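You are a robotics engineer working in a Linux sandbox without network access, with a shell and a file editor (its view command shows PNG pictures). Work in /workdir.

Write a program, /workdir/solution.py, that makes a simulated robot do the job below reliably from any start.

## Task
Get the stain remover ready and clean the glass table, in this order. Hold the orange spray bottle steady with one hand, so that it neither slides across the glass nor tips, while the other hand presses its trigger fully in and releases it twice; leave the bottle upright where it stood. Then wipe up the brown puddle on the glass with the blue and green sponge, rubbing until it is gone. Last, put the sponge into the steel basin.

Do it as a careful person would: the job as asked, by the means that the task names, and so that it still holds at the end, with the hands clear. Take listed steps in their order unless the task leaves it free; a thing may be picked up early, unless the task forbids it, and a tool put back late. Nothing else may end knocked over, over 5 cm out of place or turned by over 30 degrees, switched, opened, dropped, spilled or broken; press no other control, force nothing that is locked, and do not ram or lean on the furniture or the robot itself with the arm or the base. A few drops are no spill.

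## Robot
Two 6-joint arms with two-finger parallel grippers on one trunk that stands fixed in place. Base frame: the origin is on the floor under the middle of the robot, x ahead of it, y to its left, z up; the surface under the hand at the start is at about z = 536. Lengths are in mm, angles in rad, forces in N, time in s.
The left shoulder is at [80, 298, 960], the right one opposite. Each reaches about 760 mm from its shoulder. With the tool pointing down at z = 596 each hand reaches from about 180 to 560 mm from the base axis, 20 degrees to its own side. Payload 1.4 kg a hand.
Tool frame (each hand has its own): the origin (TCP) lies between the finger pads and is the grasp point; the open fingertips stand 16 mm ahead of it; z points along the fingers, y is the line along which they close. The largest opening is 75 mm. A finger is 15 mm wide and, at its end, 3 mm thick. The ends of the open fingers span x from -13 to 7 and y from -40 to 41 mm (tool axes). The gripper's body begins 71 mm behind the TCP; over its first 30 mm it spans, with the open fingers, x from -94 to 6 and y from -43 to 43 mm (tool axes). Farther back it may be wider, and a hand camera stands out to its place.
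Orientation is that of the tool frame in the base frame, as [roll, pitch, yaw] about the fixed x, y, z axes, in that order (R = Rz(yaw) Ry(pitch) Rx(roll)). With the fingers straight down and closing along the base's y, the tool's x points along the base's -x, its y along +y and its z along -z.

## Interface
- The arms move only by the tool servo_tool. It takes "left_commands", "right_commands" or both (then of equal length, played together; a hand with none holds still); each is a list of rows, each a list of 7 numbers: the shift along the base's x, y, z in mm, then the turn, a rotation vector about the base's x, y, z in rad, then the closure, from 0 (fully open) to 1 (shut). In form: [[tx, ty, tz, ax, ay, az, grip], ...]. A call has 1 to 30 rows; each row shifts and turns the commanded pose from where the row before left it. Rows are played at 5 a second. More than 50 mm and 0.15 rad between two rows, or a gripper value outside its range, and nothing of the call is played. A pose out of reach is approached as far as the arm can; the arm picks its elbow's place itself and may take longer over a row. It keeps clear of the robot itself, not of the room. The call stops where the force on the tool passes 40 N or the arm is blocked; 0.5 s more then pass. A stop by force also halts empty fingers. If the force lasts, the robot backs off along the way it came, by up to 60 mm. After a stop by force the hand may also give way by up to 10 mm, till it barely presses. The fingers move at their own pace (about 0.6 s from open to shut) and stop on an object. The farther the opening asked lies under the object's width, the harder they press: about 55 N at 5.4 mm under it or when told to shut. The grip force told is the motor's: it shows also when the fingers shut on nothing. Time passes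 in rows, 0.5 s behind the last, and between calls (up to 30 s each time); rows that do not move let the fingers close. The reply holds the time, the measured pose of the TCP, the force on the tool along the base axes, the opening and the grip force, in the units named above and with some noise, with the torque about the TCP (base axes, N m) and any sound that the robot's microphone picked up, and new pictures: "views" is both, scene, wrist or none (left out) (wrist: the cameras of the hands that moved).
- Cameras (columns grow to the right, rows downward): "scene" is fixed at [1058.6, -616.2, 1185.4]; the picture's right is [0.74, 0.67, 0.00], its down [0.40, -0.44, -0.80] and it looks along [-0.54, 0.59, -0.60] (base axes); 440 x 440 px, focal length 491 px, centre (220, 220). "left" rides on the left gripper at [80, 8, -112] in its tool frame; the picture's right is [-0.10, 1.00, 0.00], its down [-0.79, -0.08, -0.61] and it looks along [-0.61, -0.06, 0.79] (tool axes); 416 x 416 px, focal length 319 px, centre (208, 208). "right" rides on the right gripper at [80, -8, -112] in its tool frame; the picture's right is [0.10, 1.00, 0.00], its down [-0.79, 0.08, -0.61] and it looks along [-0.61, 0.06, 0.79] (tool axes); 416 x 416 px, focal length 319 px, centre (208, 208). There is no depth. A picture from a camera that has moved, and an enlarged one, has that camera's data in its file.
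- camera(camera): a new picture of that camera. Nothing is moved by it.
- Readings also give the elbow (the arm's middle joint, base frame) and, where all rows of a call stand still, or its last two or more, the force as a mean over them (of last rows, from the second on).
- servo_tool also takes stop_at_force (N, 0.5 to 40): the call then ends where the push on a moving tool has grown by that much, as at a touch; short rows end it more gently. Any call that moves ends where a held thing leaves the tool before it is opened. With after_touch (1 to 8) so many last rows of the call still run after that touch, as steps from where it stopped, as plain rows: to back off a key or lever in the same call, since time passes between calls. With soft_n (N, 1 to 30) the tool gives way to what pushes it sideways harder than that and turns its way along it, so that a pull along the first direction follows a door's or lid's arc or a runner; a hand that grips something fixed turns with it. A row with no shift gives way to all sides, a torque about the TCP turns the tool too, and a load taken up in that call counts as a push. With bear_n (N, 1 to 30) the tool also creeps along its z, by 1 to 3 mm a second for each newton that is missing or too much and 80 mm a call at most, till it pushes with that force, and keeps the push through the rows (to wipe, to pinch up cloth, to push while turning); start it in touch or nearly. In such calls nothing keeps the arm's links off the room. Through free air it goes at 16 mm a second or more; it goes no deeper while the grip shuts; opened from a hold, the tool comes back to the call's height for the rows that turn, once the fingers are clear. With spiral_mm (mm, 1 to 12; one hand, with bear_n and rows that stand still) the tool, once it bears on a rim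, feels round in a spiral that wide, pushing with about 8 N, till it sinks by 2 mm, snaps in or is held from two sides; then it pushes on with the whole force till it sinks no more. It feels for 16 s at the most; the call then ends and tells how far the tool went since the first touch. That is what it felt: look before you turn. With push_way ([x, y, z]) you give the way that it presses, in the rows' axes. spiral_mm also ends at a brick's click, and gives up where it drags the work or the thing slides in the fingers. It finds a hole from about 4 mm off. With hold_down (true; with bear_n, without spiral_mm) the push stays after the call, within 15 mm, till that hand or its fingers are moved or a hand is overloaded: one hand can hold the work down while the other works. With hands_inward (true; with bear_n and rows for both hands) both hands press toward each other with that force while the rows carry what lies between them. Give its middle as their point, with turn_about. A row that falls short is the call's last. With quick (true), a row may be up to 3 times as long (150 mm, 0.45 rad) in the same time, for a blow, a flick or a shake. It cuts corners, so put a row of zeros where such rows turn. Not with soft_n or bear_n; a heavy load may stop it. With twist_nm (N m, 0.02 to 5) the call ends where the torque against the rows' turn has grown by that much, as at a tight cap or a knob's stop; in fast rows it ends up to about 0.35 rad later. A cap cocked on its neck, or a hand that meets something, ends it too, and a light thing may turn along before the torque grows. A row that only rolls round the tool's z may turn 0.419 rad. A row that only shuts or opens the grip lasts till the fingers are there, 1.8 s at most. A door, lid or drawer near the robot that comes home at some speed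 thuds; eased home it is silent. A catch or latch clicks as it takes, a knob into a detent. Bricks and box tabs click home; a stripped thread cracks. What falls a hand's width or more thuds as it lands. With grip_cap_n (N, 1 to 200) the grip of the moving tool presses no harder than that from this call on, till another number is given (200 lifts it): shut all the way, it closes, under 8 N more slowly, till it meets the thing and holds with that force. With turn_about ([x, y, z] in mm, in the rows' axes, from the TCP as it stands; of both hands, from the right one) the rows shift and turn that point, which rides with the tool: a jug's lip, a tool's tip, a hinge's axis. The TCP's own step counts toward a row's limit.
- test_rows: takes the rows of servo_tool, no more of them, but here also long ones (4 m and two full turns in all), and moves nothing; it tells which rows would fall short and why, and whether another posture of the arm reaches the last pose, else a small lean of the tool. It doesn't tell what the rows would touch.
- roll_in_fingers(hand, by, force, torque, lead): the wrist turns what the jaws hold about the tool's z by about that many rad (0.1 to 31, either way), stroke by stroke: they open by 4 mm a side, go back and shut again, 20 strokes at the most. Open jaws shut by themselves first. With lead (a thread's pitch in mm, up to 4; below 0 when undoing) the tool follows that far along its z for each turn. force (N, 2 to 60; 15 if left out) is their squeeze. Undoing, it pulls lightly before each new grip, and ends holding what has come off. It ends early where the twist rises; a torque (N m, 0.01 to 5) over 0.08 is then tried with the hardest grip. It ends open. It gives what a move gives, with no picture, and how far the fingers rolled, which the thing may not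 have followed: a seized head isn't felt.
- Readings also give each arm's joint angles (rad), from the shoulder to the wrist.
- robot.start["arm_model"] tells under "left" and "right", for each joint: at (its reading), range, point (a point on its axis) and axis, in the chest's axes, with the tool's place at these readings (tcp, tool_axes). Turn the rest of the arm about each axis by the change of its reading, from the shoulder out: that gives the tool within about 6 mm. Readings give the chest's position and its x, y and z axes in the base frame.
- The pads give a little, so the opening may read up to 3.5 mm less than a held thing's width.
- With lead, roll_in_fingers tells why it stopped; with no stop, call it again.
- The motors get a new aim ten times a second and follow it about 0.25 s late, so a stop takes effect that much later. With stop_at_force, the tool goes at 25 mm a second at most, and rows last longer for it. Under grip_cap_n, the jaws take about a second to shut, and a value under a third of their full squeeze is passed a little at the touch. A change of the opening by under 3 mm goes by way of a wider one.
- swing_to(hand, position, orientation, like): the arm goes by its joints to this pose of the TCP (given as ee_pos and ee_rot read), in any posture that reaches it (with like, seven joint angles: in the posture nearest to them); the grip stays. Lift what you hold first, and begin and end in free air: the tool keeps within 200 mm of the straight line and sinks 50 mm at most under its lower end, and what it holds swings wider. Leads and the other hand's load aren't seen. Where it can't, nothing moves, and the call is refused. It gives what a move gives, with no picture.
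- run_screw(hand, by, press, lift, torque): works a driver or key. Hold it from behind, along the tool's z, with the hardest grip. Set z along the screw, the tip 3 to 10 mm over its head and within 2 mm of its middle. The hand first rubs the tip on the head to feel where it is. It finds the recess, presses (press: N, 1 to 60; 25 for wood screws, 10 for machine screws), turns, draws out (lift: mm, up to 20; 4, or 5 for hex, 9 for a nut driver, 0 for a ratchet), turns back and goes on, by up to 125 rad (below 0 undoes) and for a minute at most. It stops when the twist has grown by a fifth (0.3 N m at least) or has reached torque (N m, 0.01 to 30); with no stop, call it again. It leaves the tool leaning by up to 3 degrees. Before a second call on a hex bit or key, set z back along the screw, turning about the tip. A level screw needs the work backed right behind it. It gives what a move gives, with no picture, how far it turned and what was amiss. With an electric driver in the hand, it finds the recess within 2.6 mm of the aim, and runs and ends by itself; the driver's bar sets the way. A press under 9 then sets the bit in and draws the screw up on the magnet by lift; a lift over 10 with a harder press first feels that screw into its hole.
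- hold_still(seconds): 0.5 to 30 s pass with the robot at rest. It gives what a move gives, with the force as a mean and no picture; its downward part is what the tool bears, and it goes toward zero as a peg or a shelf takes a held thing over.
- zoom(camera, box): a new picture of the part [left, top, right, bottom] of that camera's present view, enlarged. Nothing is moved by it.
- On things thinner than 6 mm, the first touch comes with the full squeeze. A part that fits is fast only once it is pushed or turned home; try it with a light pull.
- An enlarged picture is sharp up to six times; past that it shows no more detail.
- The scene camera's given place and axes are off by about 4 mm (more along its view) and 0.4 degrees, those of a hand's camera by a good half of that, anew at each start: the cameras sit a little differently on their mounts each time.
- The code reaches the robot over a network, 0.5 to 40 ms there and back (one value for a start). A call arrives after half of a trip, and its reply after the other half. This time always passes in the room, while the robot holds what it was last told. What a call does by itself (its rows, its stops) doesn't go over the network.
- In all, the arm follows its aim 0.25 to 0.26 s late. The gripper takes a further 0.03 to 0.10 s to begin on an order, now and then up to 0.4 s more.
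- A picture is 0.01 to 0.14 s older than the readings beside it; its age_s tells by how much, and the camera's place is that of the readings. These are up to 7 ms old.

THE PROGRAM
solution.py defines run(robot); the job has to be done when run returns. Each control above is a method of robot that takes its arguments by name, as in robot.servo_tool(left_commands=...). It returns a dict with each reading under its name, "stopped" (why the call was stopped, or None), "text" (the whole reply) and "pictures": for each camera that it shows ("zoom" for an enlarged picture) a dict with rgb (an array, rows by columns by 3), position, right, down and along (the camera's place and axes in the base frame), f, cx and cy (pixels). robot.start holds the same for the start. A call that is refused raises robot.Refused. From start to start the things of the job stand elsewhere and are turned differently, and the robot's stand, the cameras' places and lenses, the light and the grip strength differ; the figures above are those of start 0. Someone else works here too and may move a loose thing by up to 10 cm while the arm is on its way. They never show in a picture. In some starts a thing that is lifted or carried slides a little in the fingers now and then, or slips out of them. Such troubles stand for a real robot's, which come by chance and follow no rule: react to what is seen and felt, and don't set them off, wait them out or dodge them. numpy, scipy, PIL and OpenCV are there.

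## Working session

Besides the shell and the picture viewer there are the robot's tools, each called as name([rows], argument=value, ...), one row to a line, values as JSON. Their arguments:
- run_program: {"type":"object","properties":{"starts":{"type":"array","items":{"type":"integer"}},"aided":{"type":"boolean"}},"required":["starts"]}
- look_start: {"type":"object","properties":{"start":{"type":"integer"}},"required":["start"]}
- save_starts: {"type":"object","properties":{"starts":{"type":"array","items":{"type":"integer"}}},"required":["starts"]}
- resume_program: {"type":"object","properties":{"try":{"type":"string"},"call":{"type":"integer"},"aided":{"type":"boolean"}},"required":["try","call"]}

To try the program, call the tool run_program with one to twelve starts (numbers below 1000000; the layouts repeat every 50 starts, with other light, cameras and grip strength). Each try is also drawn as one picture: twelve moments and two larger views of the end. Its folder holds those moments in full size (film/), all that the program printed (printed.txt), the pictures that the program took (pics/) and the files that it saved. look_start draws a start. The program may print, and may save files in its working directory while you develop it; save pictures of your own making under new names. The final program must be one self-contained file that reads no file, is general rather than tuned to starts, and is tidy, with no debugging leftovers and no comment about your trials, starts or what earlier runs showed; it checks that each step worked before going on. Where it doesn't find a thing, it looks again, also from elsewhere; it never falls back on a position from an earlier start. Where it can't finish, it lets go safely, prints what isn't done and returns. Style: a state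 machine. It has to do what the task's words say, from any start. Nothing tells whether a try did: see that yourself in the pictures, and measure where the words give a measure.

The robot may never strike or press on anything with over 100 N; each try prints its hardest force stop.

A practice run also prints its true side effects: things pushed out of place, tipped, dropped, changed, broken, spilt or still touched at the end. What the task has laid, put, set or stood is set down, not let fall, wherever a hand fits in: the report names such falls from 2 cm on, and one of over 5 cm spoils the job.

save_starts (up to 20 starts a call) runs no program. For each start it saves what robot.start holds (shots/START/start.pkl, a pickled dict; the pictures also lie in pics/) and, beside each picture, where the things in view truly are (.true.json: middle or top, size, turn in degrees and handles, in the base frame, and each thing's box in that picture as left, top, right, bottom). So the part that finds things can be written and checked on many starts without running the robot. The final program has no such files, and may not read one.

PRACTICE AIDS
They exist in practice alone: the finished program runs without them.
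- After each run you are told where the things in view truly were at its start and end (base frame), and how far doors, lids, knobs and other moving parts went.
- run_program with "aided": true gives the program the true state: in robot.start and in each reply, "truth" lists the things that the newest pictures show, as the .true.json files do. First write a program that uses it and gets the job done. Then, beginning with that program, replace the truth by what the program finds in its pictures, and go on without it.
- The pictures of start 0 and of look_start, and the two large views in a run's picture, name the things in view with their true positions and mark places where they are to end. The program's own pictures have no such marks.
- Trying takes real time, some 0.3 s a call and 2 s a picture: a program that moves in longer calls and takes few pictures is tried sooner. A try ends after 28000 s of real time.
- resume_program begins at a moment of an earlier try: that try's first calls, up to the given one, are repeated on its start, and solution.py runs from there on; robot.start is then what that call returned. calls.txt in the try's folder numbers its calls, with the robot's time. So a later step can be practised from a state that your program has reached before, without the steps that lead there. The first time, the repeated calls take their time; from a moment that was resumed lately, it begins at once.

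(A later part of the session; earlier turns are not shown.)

```bash
cd /workdir; sed -n '/find_puddle/,$p' runs/058_start176/log.txt | grep -v " fit \| rim " | cut -c1-210 | head -70; n=$(grep -m1 "passed its limit" runs/058_start176/moves.txt | cut -d' ' -f1); awk -v n=$n '$1>=n-14 && $1<=n+8' runs/058_start176/moves.txt | cut -c1-270
```

```text
[78] t=94 find_puddle
     lookout for 4492 points
     [83] see left orange [0.84, 0.84] c0.83 d[-4.6 -0.9 -0.2] r[-0.2  1.1  0.1] rel[-161.3  -64.   297.1] sh[-1.8 -3.4  0.3] tw[-0.8 -3.4  2.3]
    stains 7056 [374.9 121.1 536. ]
[85] t=99 pick
     [91] see left blue-green [0.98, 0.98] c0.95 d[-6.3 -1.4 -7.7] r[-0.3  1.3  0.9] rel[-96.1   2.7 104.6] sh[ 0.1 -2.7 -2.1] tw[-0.6 -4.6  2.1]
     home left [-6.3  0.  21.8] z [0.64, 0.0, -0.77]  room0.73 gap541
     [94] see left blue-green [0.95, 0.95] c0.91 d[-0.2  1.8 -4.6] r[ 0.1 -0.1  0.2] rel[-39.   -1.1  68.7] sh[ 4.  -0.3  3.3] tw[-0.4 -5.9  1.2]
     [98] see left blue-green [0.94] c0.87 d[-0.3 -0.  -0.2] r[ 0.2 -0.1  0.1] rel[-29.6  -0.7  48.3] sh[ 4.  -0.3  3.3] tw[-0.4 -5.9  1.2]
     [101] see left blue-green [0.86] c0.82 d[-0.6  0.4 -0.9] r[ 0.1 -0.2  0.2] rel[-6.9 -1.1 22.6] sh[ 4.  -0.3  3.3] tw[-0.4 -5.9  1.2]
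     miss [-0.1 -1.1 -1. ] [-0.5  0.1 -0. ]
    left 37.8 7.3 shift[ 4.  -0.3  9.1] twist[-0.7 -5.5  1.2]
[104] t=127 wipe
     wipe plan 1764 covered 1.0 rows 104
   ! call 113 stopped in row 27 (left hand): the held thing left the tool; the commanded pose is now the measured one
   ! call 114 stopped in row 4 (left hand): the held thing left the tool; the commanded pose is now the measured one
   ! call 115 stopped in row 5 (left hand): the held thing left the tool; the commanded pose is now the measured one
   ! call 116 stopped in row 5 (left hand): the held thing left the tool; the commanded pose is now the measured one
   ! call 117 stopped in row 5 (left hand): the held thing left the tool; the commanded pose is now the measured one
   ! call 118 stopped in row 5 (left hand): the held thing left the tool; the commanded pose is now the measured one
   ! call 119 stopped in row 18 (left hand): the held thing left the tool; the commanded pose is now the measured one
   ! call 120 stopped in row 4 (left hand): the held thing left the tool; the commanded pose is now the measured one
   ! call 121 stopped in row 5 (left hand): the held thing left the tool; the commanded pose is now the measured one
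   ! call 122 stopped in row 4 (left hand): the held thing left the tool; the commanded pose is now the measured one
   ! call 123 stopped in row 5 (left hand): the held thing left the tool; the commanded pose is now the measured one
   ! call 124 stopped in row 5 (left hand): the held thing left the tool; the commanded pose is now the measured one
   ! call 125 stopped in row 5 (left hand): the held thing left the tool; the commanded pose is now the measured one
   ! call 126 stopped in row 5 (left hand): the held thing left the tool; the commanded pose is now the measured one
   ! call 127 stopped in row 5 (left hand): the held thing left the tool; the commanded pose is now the measured one
   ! call 128 stopped in row 5 (left hand): the held thing left the tool; the commanded pose is now the measured one
   ! call 129 stopped in row 5 (left hand): the held thing left the tool; the commanded pose is now the measured one
   ! call 130 stopped in row 5 (left hand): the held thing left the tool; the commanded pose is now the measured one
   ! call 131 stopped in row 5 (left hand): the held thing left the tool; the commanded pose is now the measured one
   ! call 132 stopped in row 5 (left hand): the held thing left the tool; the commanded pose is now the measured one
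   ! call 133 stopped in row 5 (left hand): the force on the tool passed its limit at 43 N (the readings are from after the stop); the commanded pose is now the mea
    left 38.0 7.8 shift[ 4.  -0.3  9.1] twist[-0.7 -5.5  1.2]
Setback while wiping: the left arm stopped in row 5 (left hand): the force on the tool passed its limit at 43 N (the readings are from after the stop); the commanded pose is now the measured one
     set down at [443.1 356.9 552.2] tip 1 gap 422
[146] t=193 survey
[153] t=193 pick
     [159] see left blue-green [0.96, 0.96] c0.92 d[ 0.9 -1.   9.7] r[-1.   0.1  0.1] rel[-80.9  -1.1 121.3] sh[ 4.  -0.3  9.1] tw[-0.7 -5.5  1.2]
     home left [-25.5   0.   22.4] z [0.34, 0.0, -0.94]  room0.81 gap536
     [162] see left blue-green [0.96, 0.96] c0.93 d[-1.4  0.5 -2.8] r[ 0.1  0.1 -0.2] rel[-41.9  -2.2  75.8] sh[ 2.9 -1.  -1. ] tw[ 0.2 -5.6  1.1]
     [164] see left blue-green [0.97] c0.93 d[-0.8  0.3 -0.2] r[-0.1 -0.   0.1] rel[-36.9  -1.7  54.5] sh[ 2.9 -1.  -1. ] tw[ 0.2 -5.6  1.1]
     [170] see left blue-green [0.95] c0.91 d[-0.9 -0.4 -0.3] r[-0.1  0.1 -0. ] rel[-23.9  -1.1  22.7] sh[ 2.9 -1.  -1. ] tw[ 0.2 -5.6  1.1]
     miss [-1.5 -1.1  0.3] [-0.2 -0.3  0.1]
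    left 37.2 6.7 shift[ 2.9 -1.   2.2] twist[ 0.3 -5.7  1.1]
[173] t=221 wipe
     wipe plan 1764 covered 0.997 rows 104
     wipe plan 6 covered 0.5 rows 28
     wipe plan 3 covered 0.0 rows 20
    left 37.9 7.0 shift[ 2.9 -1.   2.2] twist[ 0.3 -5.7  1.1]
[191] t=269 hand_over
     set down at [425. -35. 552.] tip 0 gap 107
[203] t=301 inspect
     lookout for 2237 points
     [207] see left orange [0.81, 0.81] c0.84 d[8.6 5.7 5.2] r[ 1.4 -1.5 -0.3] rel[-46.9 -55.9 297. ] sh[ 2.9 -1.   2.2] tw[ 0.3 -5.7  1.1]
    stains 0 
[209] t=309 pick
     [215] see right blue-green [0.95, 0.95] c0.90 d[ 12.8   0.2 -14.6] r[-3.  -1.7 -2.3] rel[-42.6   5.1 147.4] sh[ 15.3  -6.9 -19.3] tw[-4.6  0.6 -0.7]
     home right [-4.8  0.  22. ] z [0.17, 0.0, -0.98]  room0.65 gap285
     [218] see right blue-green [0.96, 0.96] c0.93 d[-0.4 -0.6 -1.7] r[0.5 0.8 0.1] rel[-13.6  -2.   76.8] sh[  7.9 -13.5  -7. ] tw[-1.6  2.2  1.7]
     [220] see right blue-green [0.96] c0.93 d[ 0.5 -1.1 -0.2] r[ 0.   0.1 -0. ] rel[-10.2  -1.6  56.1] sh[  7.9 -13.5  -7. ] tw[-1.6  2.2  1.7]
     [222] see right blue-green [0.96] c0.93 d[ 0.2 -0.4 -0.4] r[ 0.3  0.1 -0.1] rel[-4.   0.6 22.3] sh[  7.9 -13.5  -7. ] tw[-1.6  2.2  1.7]
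     miss [-0.8  0.6 -0.2] [-0.4 -0.2  0.2]
    right 38.0 7.8 shift[  7.9 -13.5  -4.6] twist[-2.4  1.3  1.7]
[225] t=333 stow
     set down at [ 612.  -230.   566.4] tip 15 gap 28
[237] t=353 verify
The job is done.
119 left 30 sum [ 38.3 -26.1 -17.1] [-18.7  -8.    2.6] from [326.  160.8 561.7] pos [324.8, 168.7, 558.0] rot [2.714, 0.632, -2.923] q [0.747, 1.304, 0.0, 1.923, -0.038, 2.316, 1.126] F [-1.3, 0.2, 0.6] 38.0 7.8 stopped in row 18 (left hand): the held thing left the to
120 left 30 sum [ 66.6 -81.1 -20.1] [-15.4  -4.5   1.6] from [324.8 168.7 558. ] pos [323.8, 168.3, 561.0] rot [2.636, 0.599, -2.965] q [0.754, 1.319, 0.0, 1.847, 0.108, 2.325, 1.141] F [-0.2, -0.1, 2.7] 38.0 7.2 stopped in row 4 (left hand): the held thing left the too
121 left 30 sum [ 73.3 -91.2 -23.4] [-18.7  -7.2   1.9] from [323.8 168.3 561. ] pos [328.0, 161.4, 563.3] rot [2.571, 0.565, -3.005] q [0.764, 1.346, 0.0, 1.74, 0.255, 2.332, 1.15] F [-0.5, 0.1, 1.5] 37.8 7.4 stopped in row 5 (left hand): the held thing left the tool; 
122 left 30 sum [ 74.  -82.3 -17.3] [-21.7 -10.4   2.2] from [328.  161.4 563.3] pos [331.0, 155.1, 565.5] rot [2.517, 0.532, -3.037] q [0.773, 1.375, 0.0, 1.639, 0.389, 2.332, 1.159] F [-0.3, -0.2, 2.3] 37.8 7.7 stopped in row 4 (left hand): the held thing left the too
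123 left 30 sum [ 71.  -76.  -19.5] [-24.1 -12.5   2.7] from [331.  155.1 565.5] pos [332.1, 157.0, 567.2] rot [2.501, 0.487, -3.061] q [0.759, 1.377, 0.0, 1.62, 0.414, 2.316, 1.11] F [-1.0, 0.3, 2.0] 37.8 7.5 stopped in row 5 (left hand): the held thing left the tool; 
124 left 30 sum [ 64.5 -71.  -21.9] [-25.  -14.6   4. ] from [332.1 157.  567.2] pos [328.0, 164.5, 567.9] rot [2.498, 0.466, -3.061] q [0.747, 1.367, 0.0, 1.651, 0.394, 2.307, 1.091] F [-0.7, 0.7, 3.3] 37.8 6.8 stopped in row 5 (left hand): the held thing left the tool
125 left 30 sum [ 59.9 -70.9 -22.7] [-25.  -15.8   4.2] from [328.  164.5 567.9] pos [324.2, 171.4, 568.0] rot [2.502, 0.461, -3.058] q [0.737, 1.353, 0.0, 1.696, 0.353, 2.302, 1.075] F [-2.0, 1.4, 4.2] 37.8 7.6 stopped in row 5 (left hand): the held thing left the tool
126 left 30 sum [ 59.4 -70.  -22.8] [-24.7 -16.2   4.2] from [324.2 171.4 568. ] pos [319.3, 178.7, 566.3] rot [2.527, 0.478, -3.044] q [0.728, 1.333, 0.0, 1.77, 0.267, 2.3, 1.07] F [-0.4, 0.0, 2.6] 37.8 7.3 stopped in row 5 (left hand): the held thing left the tool; th
127 left 30 sum [ 59.7 -69.9 -21.3] [-23.6 -15.    3.9] from [319.3 178.7 566.3] pos [316.2, 184.8, 565.1] rot [2.544, 0.492, -3.032] q [0.721, 1.323, 0.0, 1.824, 0.199, 2.3, 1.063] F [-1.2, 0.0, 2.3] 37.8 7.3 stopped in row 5 (left hand): the held thing left the tool; 
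128 left 30 sum [ 60.3 -67.3 -20.1] [-22.7 -14.2   3.7] from [316.2 184.8 565.1] pos [309.8, 194.5, 565.1] rot [2.541, 0.494, -3.037] q [0.712, 1.314, 0.0, 1.878, 0.147, 2.307, 1.049] F [-0.6, 0.1, 2.7] 37.8 7.4 stopped in row 5 (left hand): the held thing left the tool
129 left 30 sum [ 60.5 -70.7 -20.3] [-23.1 -14.1   4. ] from [309.8 194.5 565.1] pos [304.6, 202.8, 564.4] rot [2.553, 0.501, -3.028] q [0.702, 1.306, 0.0, 1.934, 0.079, 2.307, 1.037] F [-0.9, 0.1, 2.6] 37.8 7.4 stopped in row 5 (left hand): the held thing left the tool
130 left 30 sum [ 61.4 -71.  -19.6] [-22.3 -13.6   3.6] from [304.6 202.8 564.4] pos [300.4, 210.3, 563.9] rot [2.559, 0.508, -3.025] q [0.691, 1.3, 0.0, 1.979, 0.023, 2.309, 1.026] F [-1.4, 0.3, 3.6] 37.8 7.3 stopped in row 5 (left hand): the held thing left the tool; 
131 left 30 sum [ 61.  -71.2 -19.3] [-22.2 -13.1   3.5] from [300.4 210.3 563.9] pos [296.9, 216.3, 562.8] rot [2.582, 0.518, -3.009] q [0.679, 1.293, 0.0, 2.028, -0.051, 2.306, 1.014] F [-2.3, 0.1, 3.1] 37.8 7.8 stopped in row 5 (left hand): the held thing left the too
132 left 30 sum [ 59.7 -54.7 -18.6] [-21.  -12.4   3.2] from [296.9 216.3 562.8] pos [294.9, 223.1, 561.1] rot [2.621, 0.532, -2.98] q [0.656, 1.288, 0.0, 2.087, -0.152, 2.293, 0.995] F [-1.3, 0.3, 1.8] 37.8 7.8 stopped in row 5 (left hand): the held thing left the tool
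133 left 30 sum [ 52.4 -20.9 -22.4] [-18.6 -10.4   2.8] from [294.9 223.1 561.1] pos [291.0, 231.1, 557.0] rot [2.719, 0.569, -2.908] q [0.621, 1.288, 0.0, 2.192, -0.358, 2.265, 0.974] F [-0.8, -0.4, 3.0] 38.0 7.8 stopped in row 5 (left hand): the force on the tool pass
137 left 3 sum [-0.3  0.2 22.2] [0. 0. 0.] from [291.  231.1 557. ] pos [290.9, 225.6, 571.5] rot [2.775, 0.563, -2.869] q [0.62, 1.216, 0.0, 2.251, -0.37, 2.232, 0.984] F [-0.9, -0.8, -3.9] 37.8 7.4 
139 left 17 sum [142.  127.2  13.4] [-18.3  -6.7 -15.2] from [290.7 229.6 577.7] pos [434.1, 347.9, 588.6] rot [-3.119, 0.576, -2.939] q [-0.127, 1.161, 0.0, 2.14, -0.735, 1.588, 0.063] F [-1.0, -0.4, 4.9] 37.8 6.9 
140 left 4 sum [ -0.8   3.4 -33.5] [ 1.1 -0.1 -0.1] from [433.  354.4 589.5] pos [434.0, 349.9, 555.3] rot [-3.126, 0.578, -2.953] q [-0.131, 1.293, 0.0, 2.053, -0.782, 1.588, 0.049] F [-0.9, -1.5, 2.7] 37.8 7.1 
141 left 4 sum [ -0.3   0.8 -12.9] [ 0.7 -0.2 -0.2] from [432.5 355.9 555. ] pos [437.1, 349.9, 546.9] rot [-3.133, 0.597, -2.96] q [-0.127, 1.332, 0.0, 2.03, -0.817, 1.593, 0.045] F [-4.6, -0.3, 9.4] 37.9 9.0 
```

```bash
cd /workdir; for s in 171 174; do grep -B8 -A3 "Setback" runs/058_start$s/log.txt | cut -c1-210; echo; done; cat dev/tsee.py
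```

```text
[126] t=172 pick
     [130] fit blue-green 32 scene [506.2 -11.8] 0.97
     [131] see right blue-green [0.97, 0.97] c0.94 d[ -1.  -10.7  -5.5] r[-1.8  0.8  0.2] rel[-88.4   3.1 114.1] sh[-12.    2.1  -3.1] tw[ 0.4 -7.7  0. ]
     home right [-6.   0.  22.4] z [0.5, 0.0, -0.87]  room0.06 gap282
     [134] see right blue-green [0.98, 0.98] c0.95 d[ 1.7 -1.4 -6.3] r[-0.2  0.1 -0. ] rel[-35.5   2.8  75.9] sh[-12.2  10.1   1.6] tw[ 2.2 -8.5 -0.3]
     [137] see right blue-green [0.98] c0.95 d[-0.4  2.7 -1.2] r[ 0.2 -0.1  0.2] rel[-22.6  -1.   53.7] sh[-12.2  10.1   1.6] tw[ 2.2 -8.5 -0.3]
     [145] see right blue-green [0.36] c0.65 d[ 0.4 -0.   1.6] r[-0.1 -0.2  0. ] rel[-1.   4.8 29.9] sh[-12.2  10.1   1.6] tw[ 2.2 -8.5 -0.3]
    left 74.7 0.0 shift[-11.2  -2.8   2.4] twist[ 1.8 -2.7 -0.5]
Setback while picking up the sponge: the right hand does not see the blue-green thing where it was
     [147] fit orange 224 scene [ 392.2 -122.4] 0.90
     [147] rim [ 666. -216.] 0.81
     [148] rim [ 666. -216.] 0.79

     [16] see left orange [0.82, 0.88] c0.83 d[ -9.4 -14.1   0.8] r[-1.4  0.7 -2.2] rel[  7.9  44.1 179.2] sh[0. 0. 0.] tw[0. 0. 0.]
     [20] fit orange 224 scene [ 450.5 -127.5] 0.87
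     [21] see right orange [0.85, 0.85] c0.80 d[-10.  -12.7   1.2] r[-1.8  5.5  1. ] rel[ 15.   -0.4 301.6] sh[0. 0. 0.] tw[0. 0. 0.]
[21] t=41 take_hold
     home right [ 17.9   0.  216. ] z [-0.17, -0.0, -0.98]  room0.46 gap29
     [24] see right orange [0.61, 0.61] c0.48 d[-0.6  0.8  0.1] r[0.4 0.3 0.8] rel[ 27.7  -0.2 271.3] sh[-4.1  7.8 -0.2] tw[ 1.8 -5.5 -1. ]
     [26] see right orange [0.44] c0.37 d[0.1 0.4 0.2] r[ 0.1 -0.1  0.2] rel[ 23.7   1.  256.2] sh[-4.1  7.8 -0.2] tw[ 1.8 -5.5 -1. ]
    holder right 75.1 0.0
Setback while taking hold of the bottle: the right hand does not see the orange thing where it was
     [28] fit orange 224 scene [ 450.3 -127.6] 0.87
     [28] rim [ 658. -270.] 0.81
     [29] rim [ 658. -270.] 0.77

from common import *
import sys
def seeview(path):
    d=pickle.load(open(path,'rb'));P=d['place']
    v=View(dict(rgb=d['colour'],position=P[:3,3],right=P[:3,0],down=P[:3,1],along=P[:3,2],f=d['focal'],cx=d['centre'][0],cy=d['centre'][1]));v.seen=d['seen'].astype(np.float32)
    return d,v
if __name__=='__main__':
    ims=[]
    for a in sys.argv[1:]:
        r,n=a.split(':');d,v=seeview(f'/workdir/runs/{r}/see_{int(n):03d}.pkl')
        im=draw(d['colour'],v,BOTTLE if d['tint']=='orange' else SPONGES[0],[d['fit']]);ims.append(im)
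    mont(ims,3)
```

```bash
cd /workdir; ls; wc -l src/*; cat build.sh; ls runs | tail -20
```

```text
__pycache__
a.png
build.sh
dev
faults.sh
m0.png
m1.png
m2.png
pics
rect.py
runs
shots
solution.py
src
start0
summ.py
    7 src/00_head.py
  101 src/10_geometry.py
  198 src/20_arm.py
  362 src/30_vision.py
  133 src/40_finding.py
  300 src/50_motion.py
  177 src/60_grasps.py
  138 src/62_sponge.py
  164 src/65_scout.py
  376 src/70_job.py
 1956 total
#!/bin/bash
cd /workdir; cat "$@" > solution.py; python3 -m py_compile solution.py
057_start124
057_start125
057_start126
057_start127
057_start128
057_start129
057_start153
057_start157
057_start160
057_start165
057_start167
057_start169
058_start126
058_start151
058_start168
058_start171
058_start174
058_start176
058_start177
058_start226
```

```bash
cd /workdir; cat src/00_head.py src/10_geometry.py src/20_arm.py
```

```text
"""Prime a spray bottle with two hands, wipe up a puddle with a sponge and put the sponge into a basin.

The scene camera finds the things. Each hand then homes in with its own camera by fitting the thing's outline,
which also tells how far the soft arm lies from where it reads. The job itself is the state machine `Job`.
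Lengths are in mm, angles in rad and forces in N, in the robot's base frame unless told otherwise.
"""

import collections
import contextlib
import enum
import functools
import itertools
import operator
import re
from dataclasses import dataclass, replace

import cv2
import numpy as np
from scipy.optimize import least_squares
from scipy.spatial import ConvexHull
from scipy.spatial.distance import cdist
from scipy.spatial.transform import Rotation

TABLE_Z = 536.0
X, Y, UP = np.eye(3)
last = operator.itemgetter(-1)


# --------------------------------------------------------------------------- geometry

def pose(rotation=None, position=(0, 0, 0)):
    """A 4 x 4 rigid transform."""
    result = np.eye(4)
    if rotation is not None:
        result[:3, :3] = rotation
    result[:3, 3] = position
    return result


def turn(vector):
    return Rotation.from_rotvec(np.asarray(vector, float)).as_matrix()


def turn_between(first, second):
    """The rotation vector that takes the first pose's axes to the second's."""
    return Rotation.from_matrix(second[:3, :3] @ first[:3, :3].T).as_rotvec()


def tool_axes(z, x):
    return np.column_stack([x, np.cross(z, x), z])


def apply(transform, points):
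    return np.asarray(points, float) @ transform[:3, :3].T + transform[:3, 3]


def swung(transform, pivot, first, second, share=1.0):
    """The pose turned about the pivot by this share of the turn that takes the first direction to the second."""
    axis = np.cross(first, second)
    size = np.linalg.norm(axis) + 1e-12
    rotation = turn(share * np.arctan2(size, np.dot(first, second)) * axis / size)
    return pose(rotation, pivot - rotation @ pivot) @ transform


def shifted(transform, offset):
    return pose(transform[:3, :3], transform[:3, 3] + offset)


def backed(tool, distance):
    """The tool pose drawn back along its fingers."""
    return shifted(tool, -distance * tool[:3, 2])


def raised(transform, height):
    return shifted(transform, height * UP)


def standing(x, y, yaw):
    return pose(turn(yaw * UP), (x, y, TABLE_Z))


def pointing_down(position, yaw=0.0):
    return pose(turn(yaw * UP) @ tool_axes(-UP, -X), position)


def levelled(place, pivot):
    """Where a thing stands on the table, if it shows at this place to a camera that leans about the pivot."""
    upright = swung(place, pivot, place[:3, 2], UP)
    return standing(*upright[:2, 3], heading(upright))


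def heading(transform):
    return np.arctan2(transform[1, 0], transform[0, 0])


def between(first, second, share):
    return pose(turn(share * turn_between(first, second)) @ first[:3, :3],
                first[:3, 3] + share * (second[:3, 3] - first[:3, 3]))


def distance(first, second):
    return float(np.linalg.norm(first[:3, 3] - second[:3, 3]))


def angle(first, second):
    return float(np.linalg.norm(turn_between(first, second)))


# --------------------------------------------------------------------------- arm model

JOINTS = [0, 1, 3, 4, 5, 6]
OPEN = 75.0


def hand_balls(opening, side):
    """Balls (x, y, z, radius) that cover a hand, in its tool frame; the first four are the fingertips."""
    finger = [(1, 2, 10, 7), (-4, 3, -4, 11), (-4, 6, -26, 12), (-26, 6, -28, 12),
              (-8, 14, -55, 17), (-42, 14, -56, 17), (-78, 14, -62, 17)]
    balls = [(x, s * (opening / 2 + y), z, r) for x, y, z, r in finger for s in (-1, 1)]
    balls += [(x, y, -82, 20) for x in (-12, -44, -76) for y in (-25, 25)]
    balls += [(-44, 0, -115, 32), (-82, 0, -104, 18), (-44, 0, -160, 35),
              (15, 0, -128, 10), (48, 4 * side, -127, 12), (85, 8 * side, -126, 19)]
    return np.array(balls, float)


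class Arm:
    """Closed-form kinematics of one arm: base yaw, three pitch joints, wrist yaw and roll."""

    UPPER, FORE, FORE_BEND = 264.0, 252.2, np.arctan2(60, 245)
    SHOULDER, LINK, WRIST = 20.0, 74.0, np.array([-44.0, 0.0, -166.3])
    STEADY_SPAN = UPPER + FORE - 3
    HOUSING = np.array([(-70, 0, 0, 35), (-66, 0, -18, 33), (-35, 0, -4, 39), (0, 0, -36, 36)], float)

    def __init__(self, start, name):
        model = start["arm_model"][name]
        self.side = 1 if name == "left" else -1
        self.low, self.high = np.array(model["range"])[JOINTS].T
        self.root = np.array(start["chest position"]) + [*model["point"][0][:2], 0.0]

    def solve(self, tool):
        """The joint angles for a tool pose, and the room (rad) left to the limits and to a stretched, unsteady arm."""
        x, z = tool[:3, 0], tool[:3, 2]
        wrist = apply(tool, self.WRIST) - self.root
        azimuth = np.arctan2(wrist[1], wrist[0])
        out = np.array([np.cos(azimuth), np.sin(azimuth), 0.0])
        pitch = np.arctan2(-z[2], z @ out)
        yaw = np.arcsin(np.clip(z[1] * out[0] - z[0] * out[1], -1, 1))
        reach = np.hypot(wrist[0], wrist[1]) - self.SHOULDER - self.LINK * np.cos(pitch)
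        rise = wrist[2] + self.LINK * np.sin(pitch)
        span = np.hypot(reach, rise)
        a, b = self.UPPER, self.FORE
        shoulder = np.pi / 2 - np.arctan2(rise, reach) - np.arccos(
            np.clip((a * a + span * span - b * b) / (2 * a * span), -1, 1))
        elbow = self.FORE_BEND + np.arccos(np.clip((span * span - a * a - b * b) / (2 * a * b), -1, 1))
        under = -np.sin(pitch) * out - np.cos(pitch) * UP
        roll = np.arctan2(np.cross(under, x) @ z, under @ x)
        q = np.array([-self.side * azimuth, shoulder, elbow, pitch - shoulder - elbow + np.pi / 2,
                      np.pi / 2 + self.side * yaw, -self.side * roll])
        room = min((q - self.low).min(), (self.high - q).min(), (self.STEADY_SPAN - span) / 100, 1.45 - abs(yaw))
        return q, room

    def nearest(self, tool):
        """The joint angles for a tool pose, which may lean a little at the edge of the reach; else None."""
        q, room = self.solve(tool)
        if room > 0.04:
            return q

        def misfit(trial):
            reached = self.tool(trial)
            return np.concatenate([reached[:3, 3] - tool[:3, 3], 40 * turn_between(reached, tool)])

        low, high = self.low + 0.04, self.high - 0.04
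        low[2] = self.FORE_BEND + 0.3
        fit = least_squares(misfit, np.clip(q, low, high), bounds=(low, high))
        return fit.x if np.linalg.norm(fit.fun) < 10 else None

    def chain(self, q):
        """The tool pose, the pose of the wrist's housing, and shoulder, elbow, forearm corner and bend as points."""
        azimuth = -self.side * q[0]
        out = np.array([np.cos(azimuth), np.sin(azimuth), 0.0])
        left = np.array([-out[1], out[0], 0.0])

        def along(pitch):
            return np.cos(pitch) * out - np.sin(pitch) * UP

        fore = q[1] + q[2] - np.pi / 2
        pitch, yaw, roll = fore + q[3], self.side * (q[4] - np.pi / 2), -self.side * q[5]
        shoulder = self.root + self.SHOULDER * out
        elbow = shoulder + self.UPPER * along(q[1] - np.pi / 2)
        bend = elbow + self.FORE * along(fore - self.FORE_BEND)
        wrist = bend + self.LINK * along(pitch)
        z, under = np.cos(yaw) * along(pitch) + np.sin(yaw) * left, along(pitch + np.pi / 2)
        axes = tool_axes(z, np.cos(roll) * under + np.sin(roll) * np.cross(z, under))
        housing, corner = pose(tool_axes(along(pitch), under), wrist), bend - 200 * along(fore)
        return pose(axes, wrist - axes @ self.WRIST), housing, (shoulder, elbow, corner, bend)

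    def tool(self, q):
        return self.chain(q)[0]

    def slack(self, q):
        """How far (rad) friction lets each joint trail its aim; at the shoulder that grows with the reach."""
        reach = np.linalg.norm((apply(self.tool(q), self.WRIST) - self.root)[:2])
        return np.array([3.0, 3.6 + 0.0225 * reach, 6.5, 3.3, 3.0, 5.0]) / 1000

    def inward(self, place):
        """The level direction from this place toward the shoulder."""
        way = (self.root - place[:3, 3]) * [1, 1, 0]
        return way / np.linalg.norm(way)

    def balls(self, q, opening=OPEN, load=None):
        """Balls that cover the hand, what it holds (given in the tool frame) and the links."""
        tool, housing, (shoulder, elbow, corner, bend) = self.chain(q)
        hand = hand_balls(opening, self.side)
        if load is not None:
            hand = np.vstack([hand, load])
        links = [(*bend, 46), (*elbow, 52)]
        links += [(*(bend + s * (corner - bend)), 40) for s in (0.25, 0.5, 0.75, 1.0)]
        links += [(*(elbow + s * (shoulder - elbow)), 48) for s in (0.25, 0.5)]
        return np.vstack([placed(tool, hand), placed(housing, self.HOUSING), links])


def placed(transform, balls):
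    return np.column_stack([apply(transform, balls[:, :3]), balls[:, 3]])


def gaps(balls, obstacles):
    """How far each obstacle ball is from the nearest of these balls."""
    return (cdist(balls[:, :3], obstacles[:, :3]) - balls[:, None, 3]).min(0) - obstacles[:, 3]


def clearances(balls, obstacles):
    """The room to each obstacle ball, and then to the table, its sides and the robot's chest and column."""
    centres, radii = balls[:, :3], balls[:, 3]
    table = centres[:, 2] - TABLE_Z
    sides = 560 - np.abs(centres[:, 1])
    chest = np.linalg.norm(np.maximum(np.abs(centres - (20, 0, 838)) - (150, 430, 38), 0), axis=1)
    column = np.hypot(centres[:, 0], centres[:, 1]) - 85
    return np.concatenate([gaps(balls, obstacles), [(room - radii).min() for room in (table, sides, chest, column)]])


def unblocked(eye, points, balls):
    """Which points show from the eye past these balls."""
    rays, centres = points - eye, balls[:, :3] - eye
    outside = np.linalg.norm(centres, axis=1) > balls[:, 3] + 5
    shares = np.clip(rays @ centres.T / (rays ** 2).sum(1)[:, None], 0, 1)
    misses = np.linalg.norm(shares[..., None] * rays[:, None] - centres, axis=2)
    return ~((misses < balls[:, 3]) & outside).any(1)


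def plan_routes(arm, begin, end, clearance, margin=25.0):
    """Routes from begin to end, each as joint angles in small steps, along which `clearance(q)` keeps the margin.

    An obstacle that is nearer than the margin to an end of the route may be that near close to this end.
    """
    def leg(first, second):
        steps = int(np.abs(second - first).max() / 0.04) + 1
        return [first + (second - first) * k / steps for k in range(1, steps + 1)]

    ends = [(arm.tool(q), clearance(q)) for q in (begin, end)]

    def is_clear(q):
        tool = arm.tool(q)
        needed = np.min([room - 2 + 0.15 * distance(tool, at) for at, room in ends], axis=0)
        return (clearance(q) >= np.minimum(needed, margin)).all()

    def near(tool, height, inwards):
        for inward in inwards:
            q, room = arm.solve(shifted(tool, height * UP + inward * arm.inward(tool)))
            if room > 0.05:
                return [q]
        return []

    def over(*heights):
        return [q for (at, _), height in zip(ends, heights) if height for q in near(at, height, (0, 40, 80))]

    def grow(tree, target):
        """Extends the nearest branch toward the target as far as that is clear, and gives the branch."""
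        branch = min(tree, key=lambda stops: np.linalg.norm(stops[-1] - target))
        steps = list(itertools.takewhile(is_clear, leg(branch[-1], target)))
        tree += [[*branch, q] for q in steps[::-4]]
        return [*branch, *steps[-1:]]

    def shortened(stops):
        """The fewest of these stops, without the first and the last, that keep the route clear."""
        reach = next(k for k in range(len(stops) - 1, 0, -1) if k == 1 or all(map(is_clear, leg(stops[0], stops[k]))))
        return [] if reach == len(stops) - 1 else [stops[reach], *shortened(stops[reach:])]

    def detours():
        yield from (over(*heights) for heights in ((0, 0), (0, 60), (60, 0), (60, 60)))
        for inward, height, shares in itertools.product((50, -50, 100, -100, 150, 200, 250), (0, 50),
                                                        ([0.5], [0.25, 0.75], [0.1, 0.5, 0.9])):
            yield [q for s in shares for q in near(arm.tool(begin + s * (end - begin)), height, [inward])]
        yield from (over(*heights) for heights in ((0, 130), (130, 0), (130, 130), (220, 220), (300, 300)))
        chance, trees = np.random.default_rng(0), ([[begin]], [[end]])
        for attempt in range(1500):
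            target = begin + chance.uniform(-0.1, 1.1) * (end - begin) + chance.normal(0, 0.2 + attempt % 500 / 1200, 6)
            if arm.solve(arm.tool(target))[1] > 0.1 and (np.clip(target, arm.low, arm.high) == target).all():
                first = grow(trees[attempt % 2], target)
                second = grow(trees[1 - attempt % 2], first[-1])
                if np.allclose(first[-1], second[-1]):
                    yield shortened(second + first[-2::-1] if attempt % 2 else first + second[-2::-1])

    for stops in detours():
        path = [q for a, b in itertools.pairwise([begin, *stops, end]) for q in leg(a, b)]
        if all(map(is_clear, [*stops, *path[::2], *path[1::2]])):
            yield path
```

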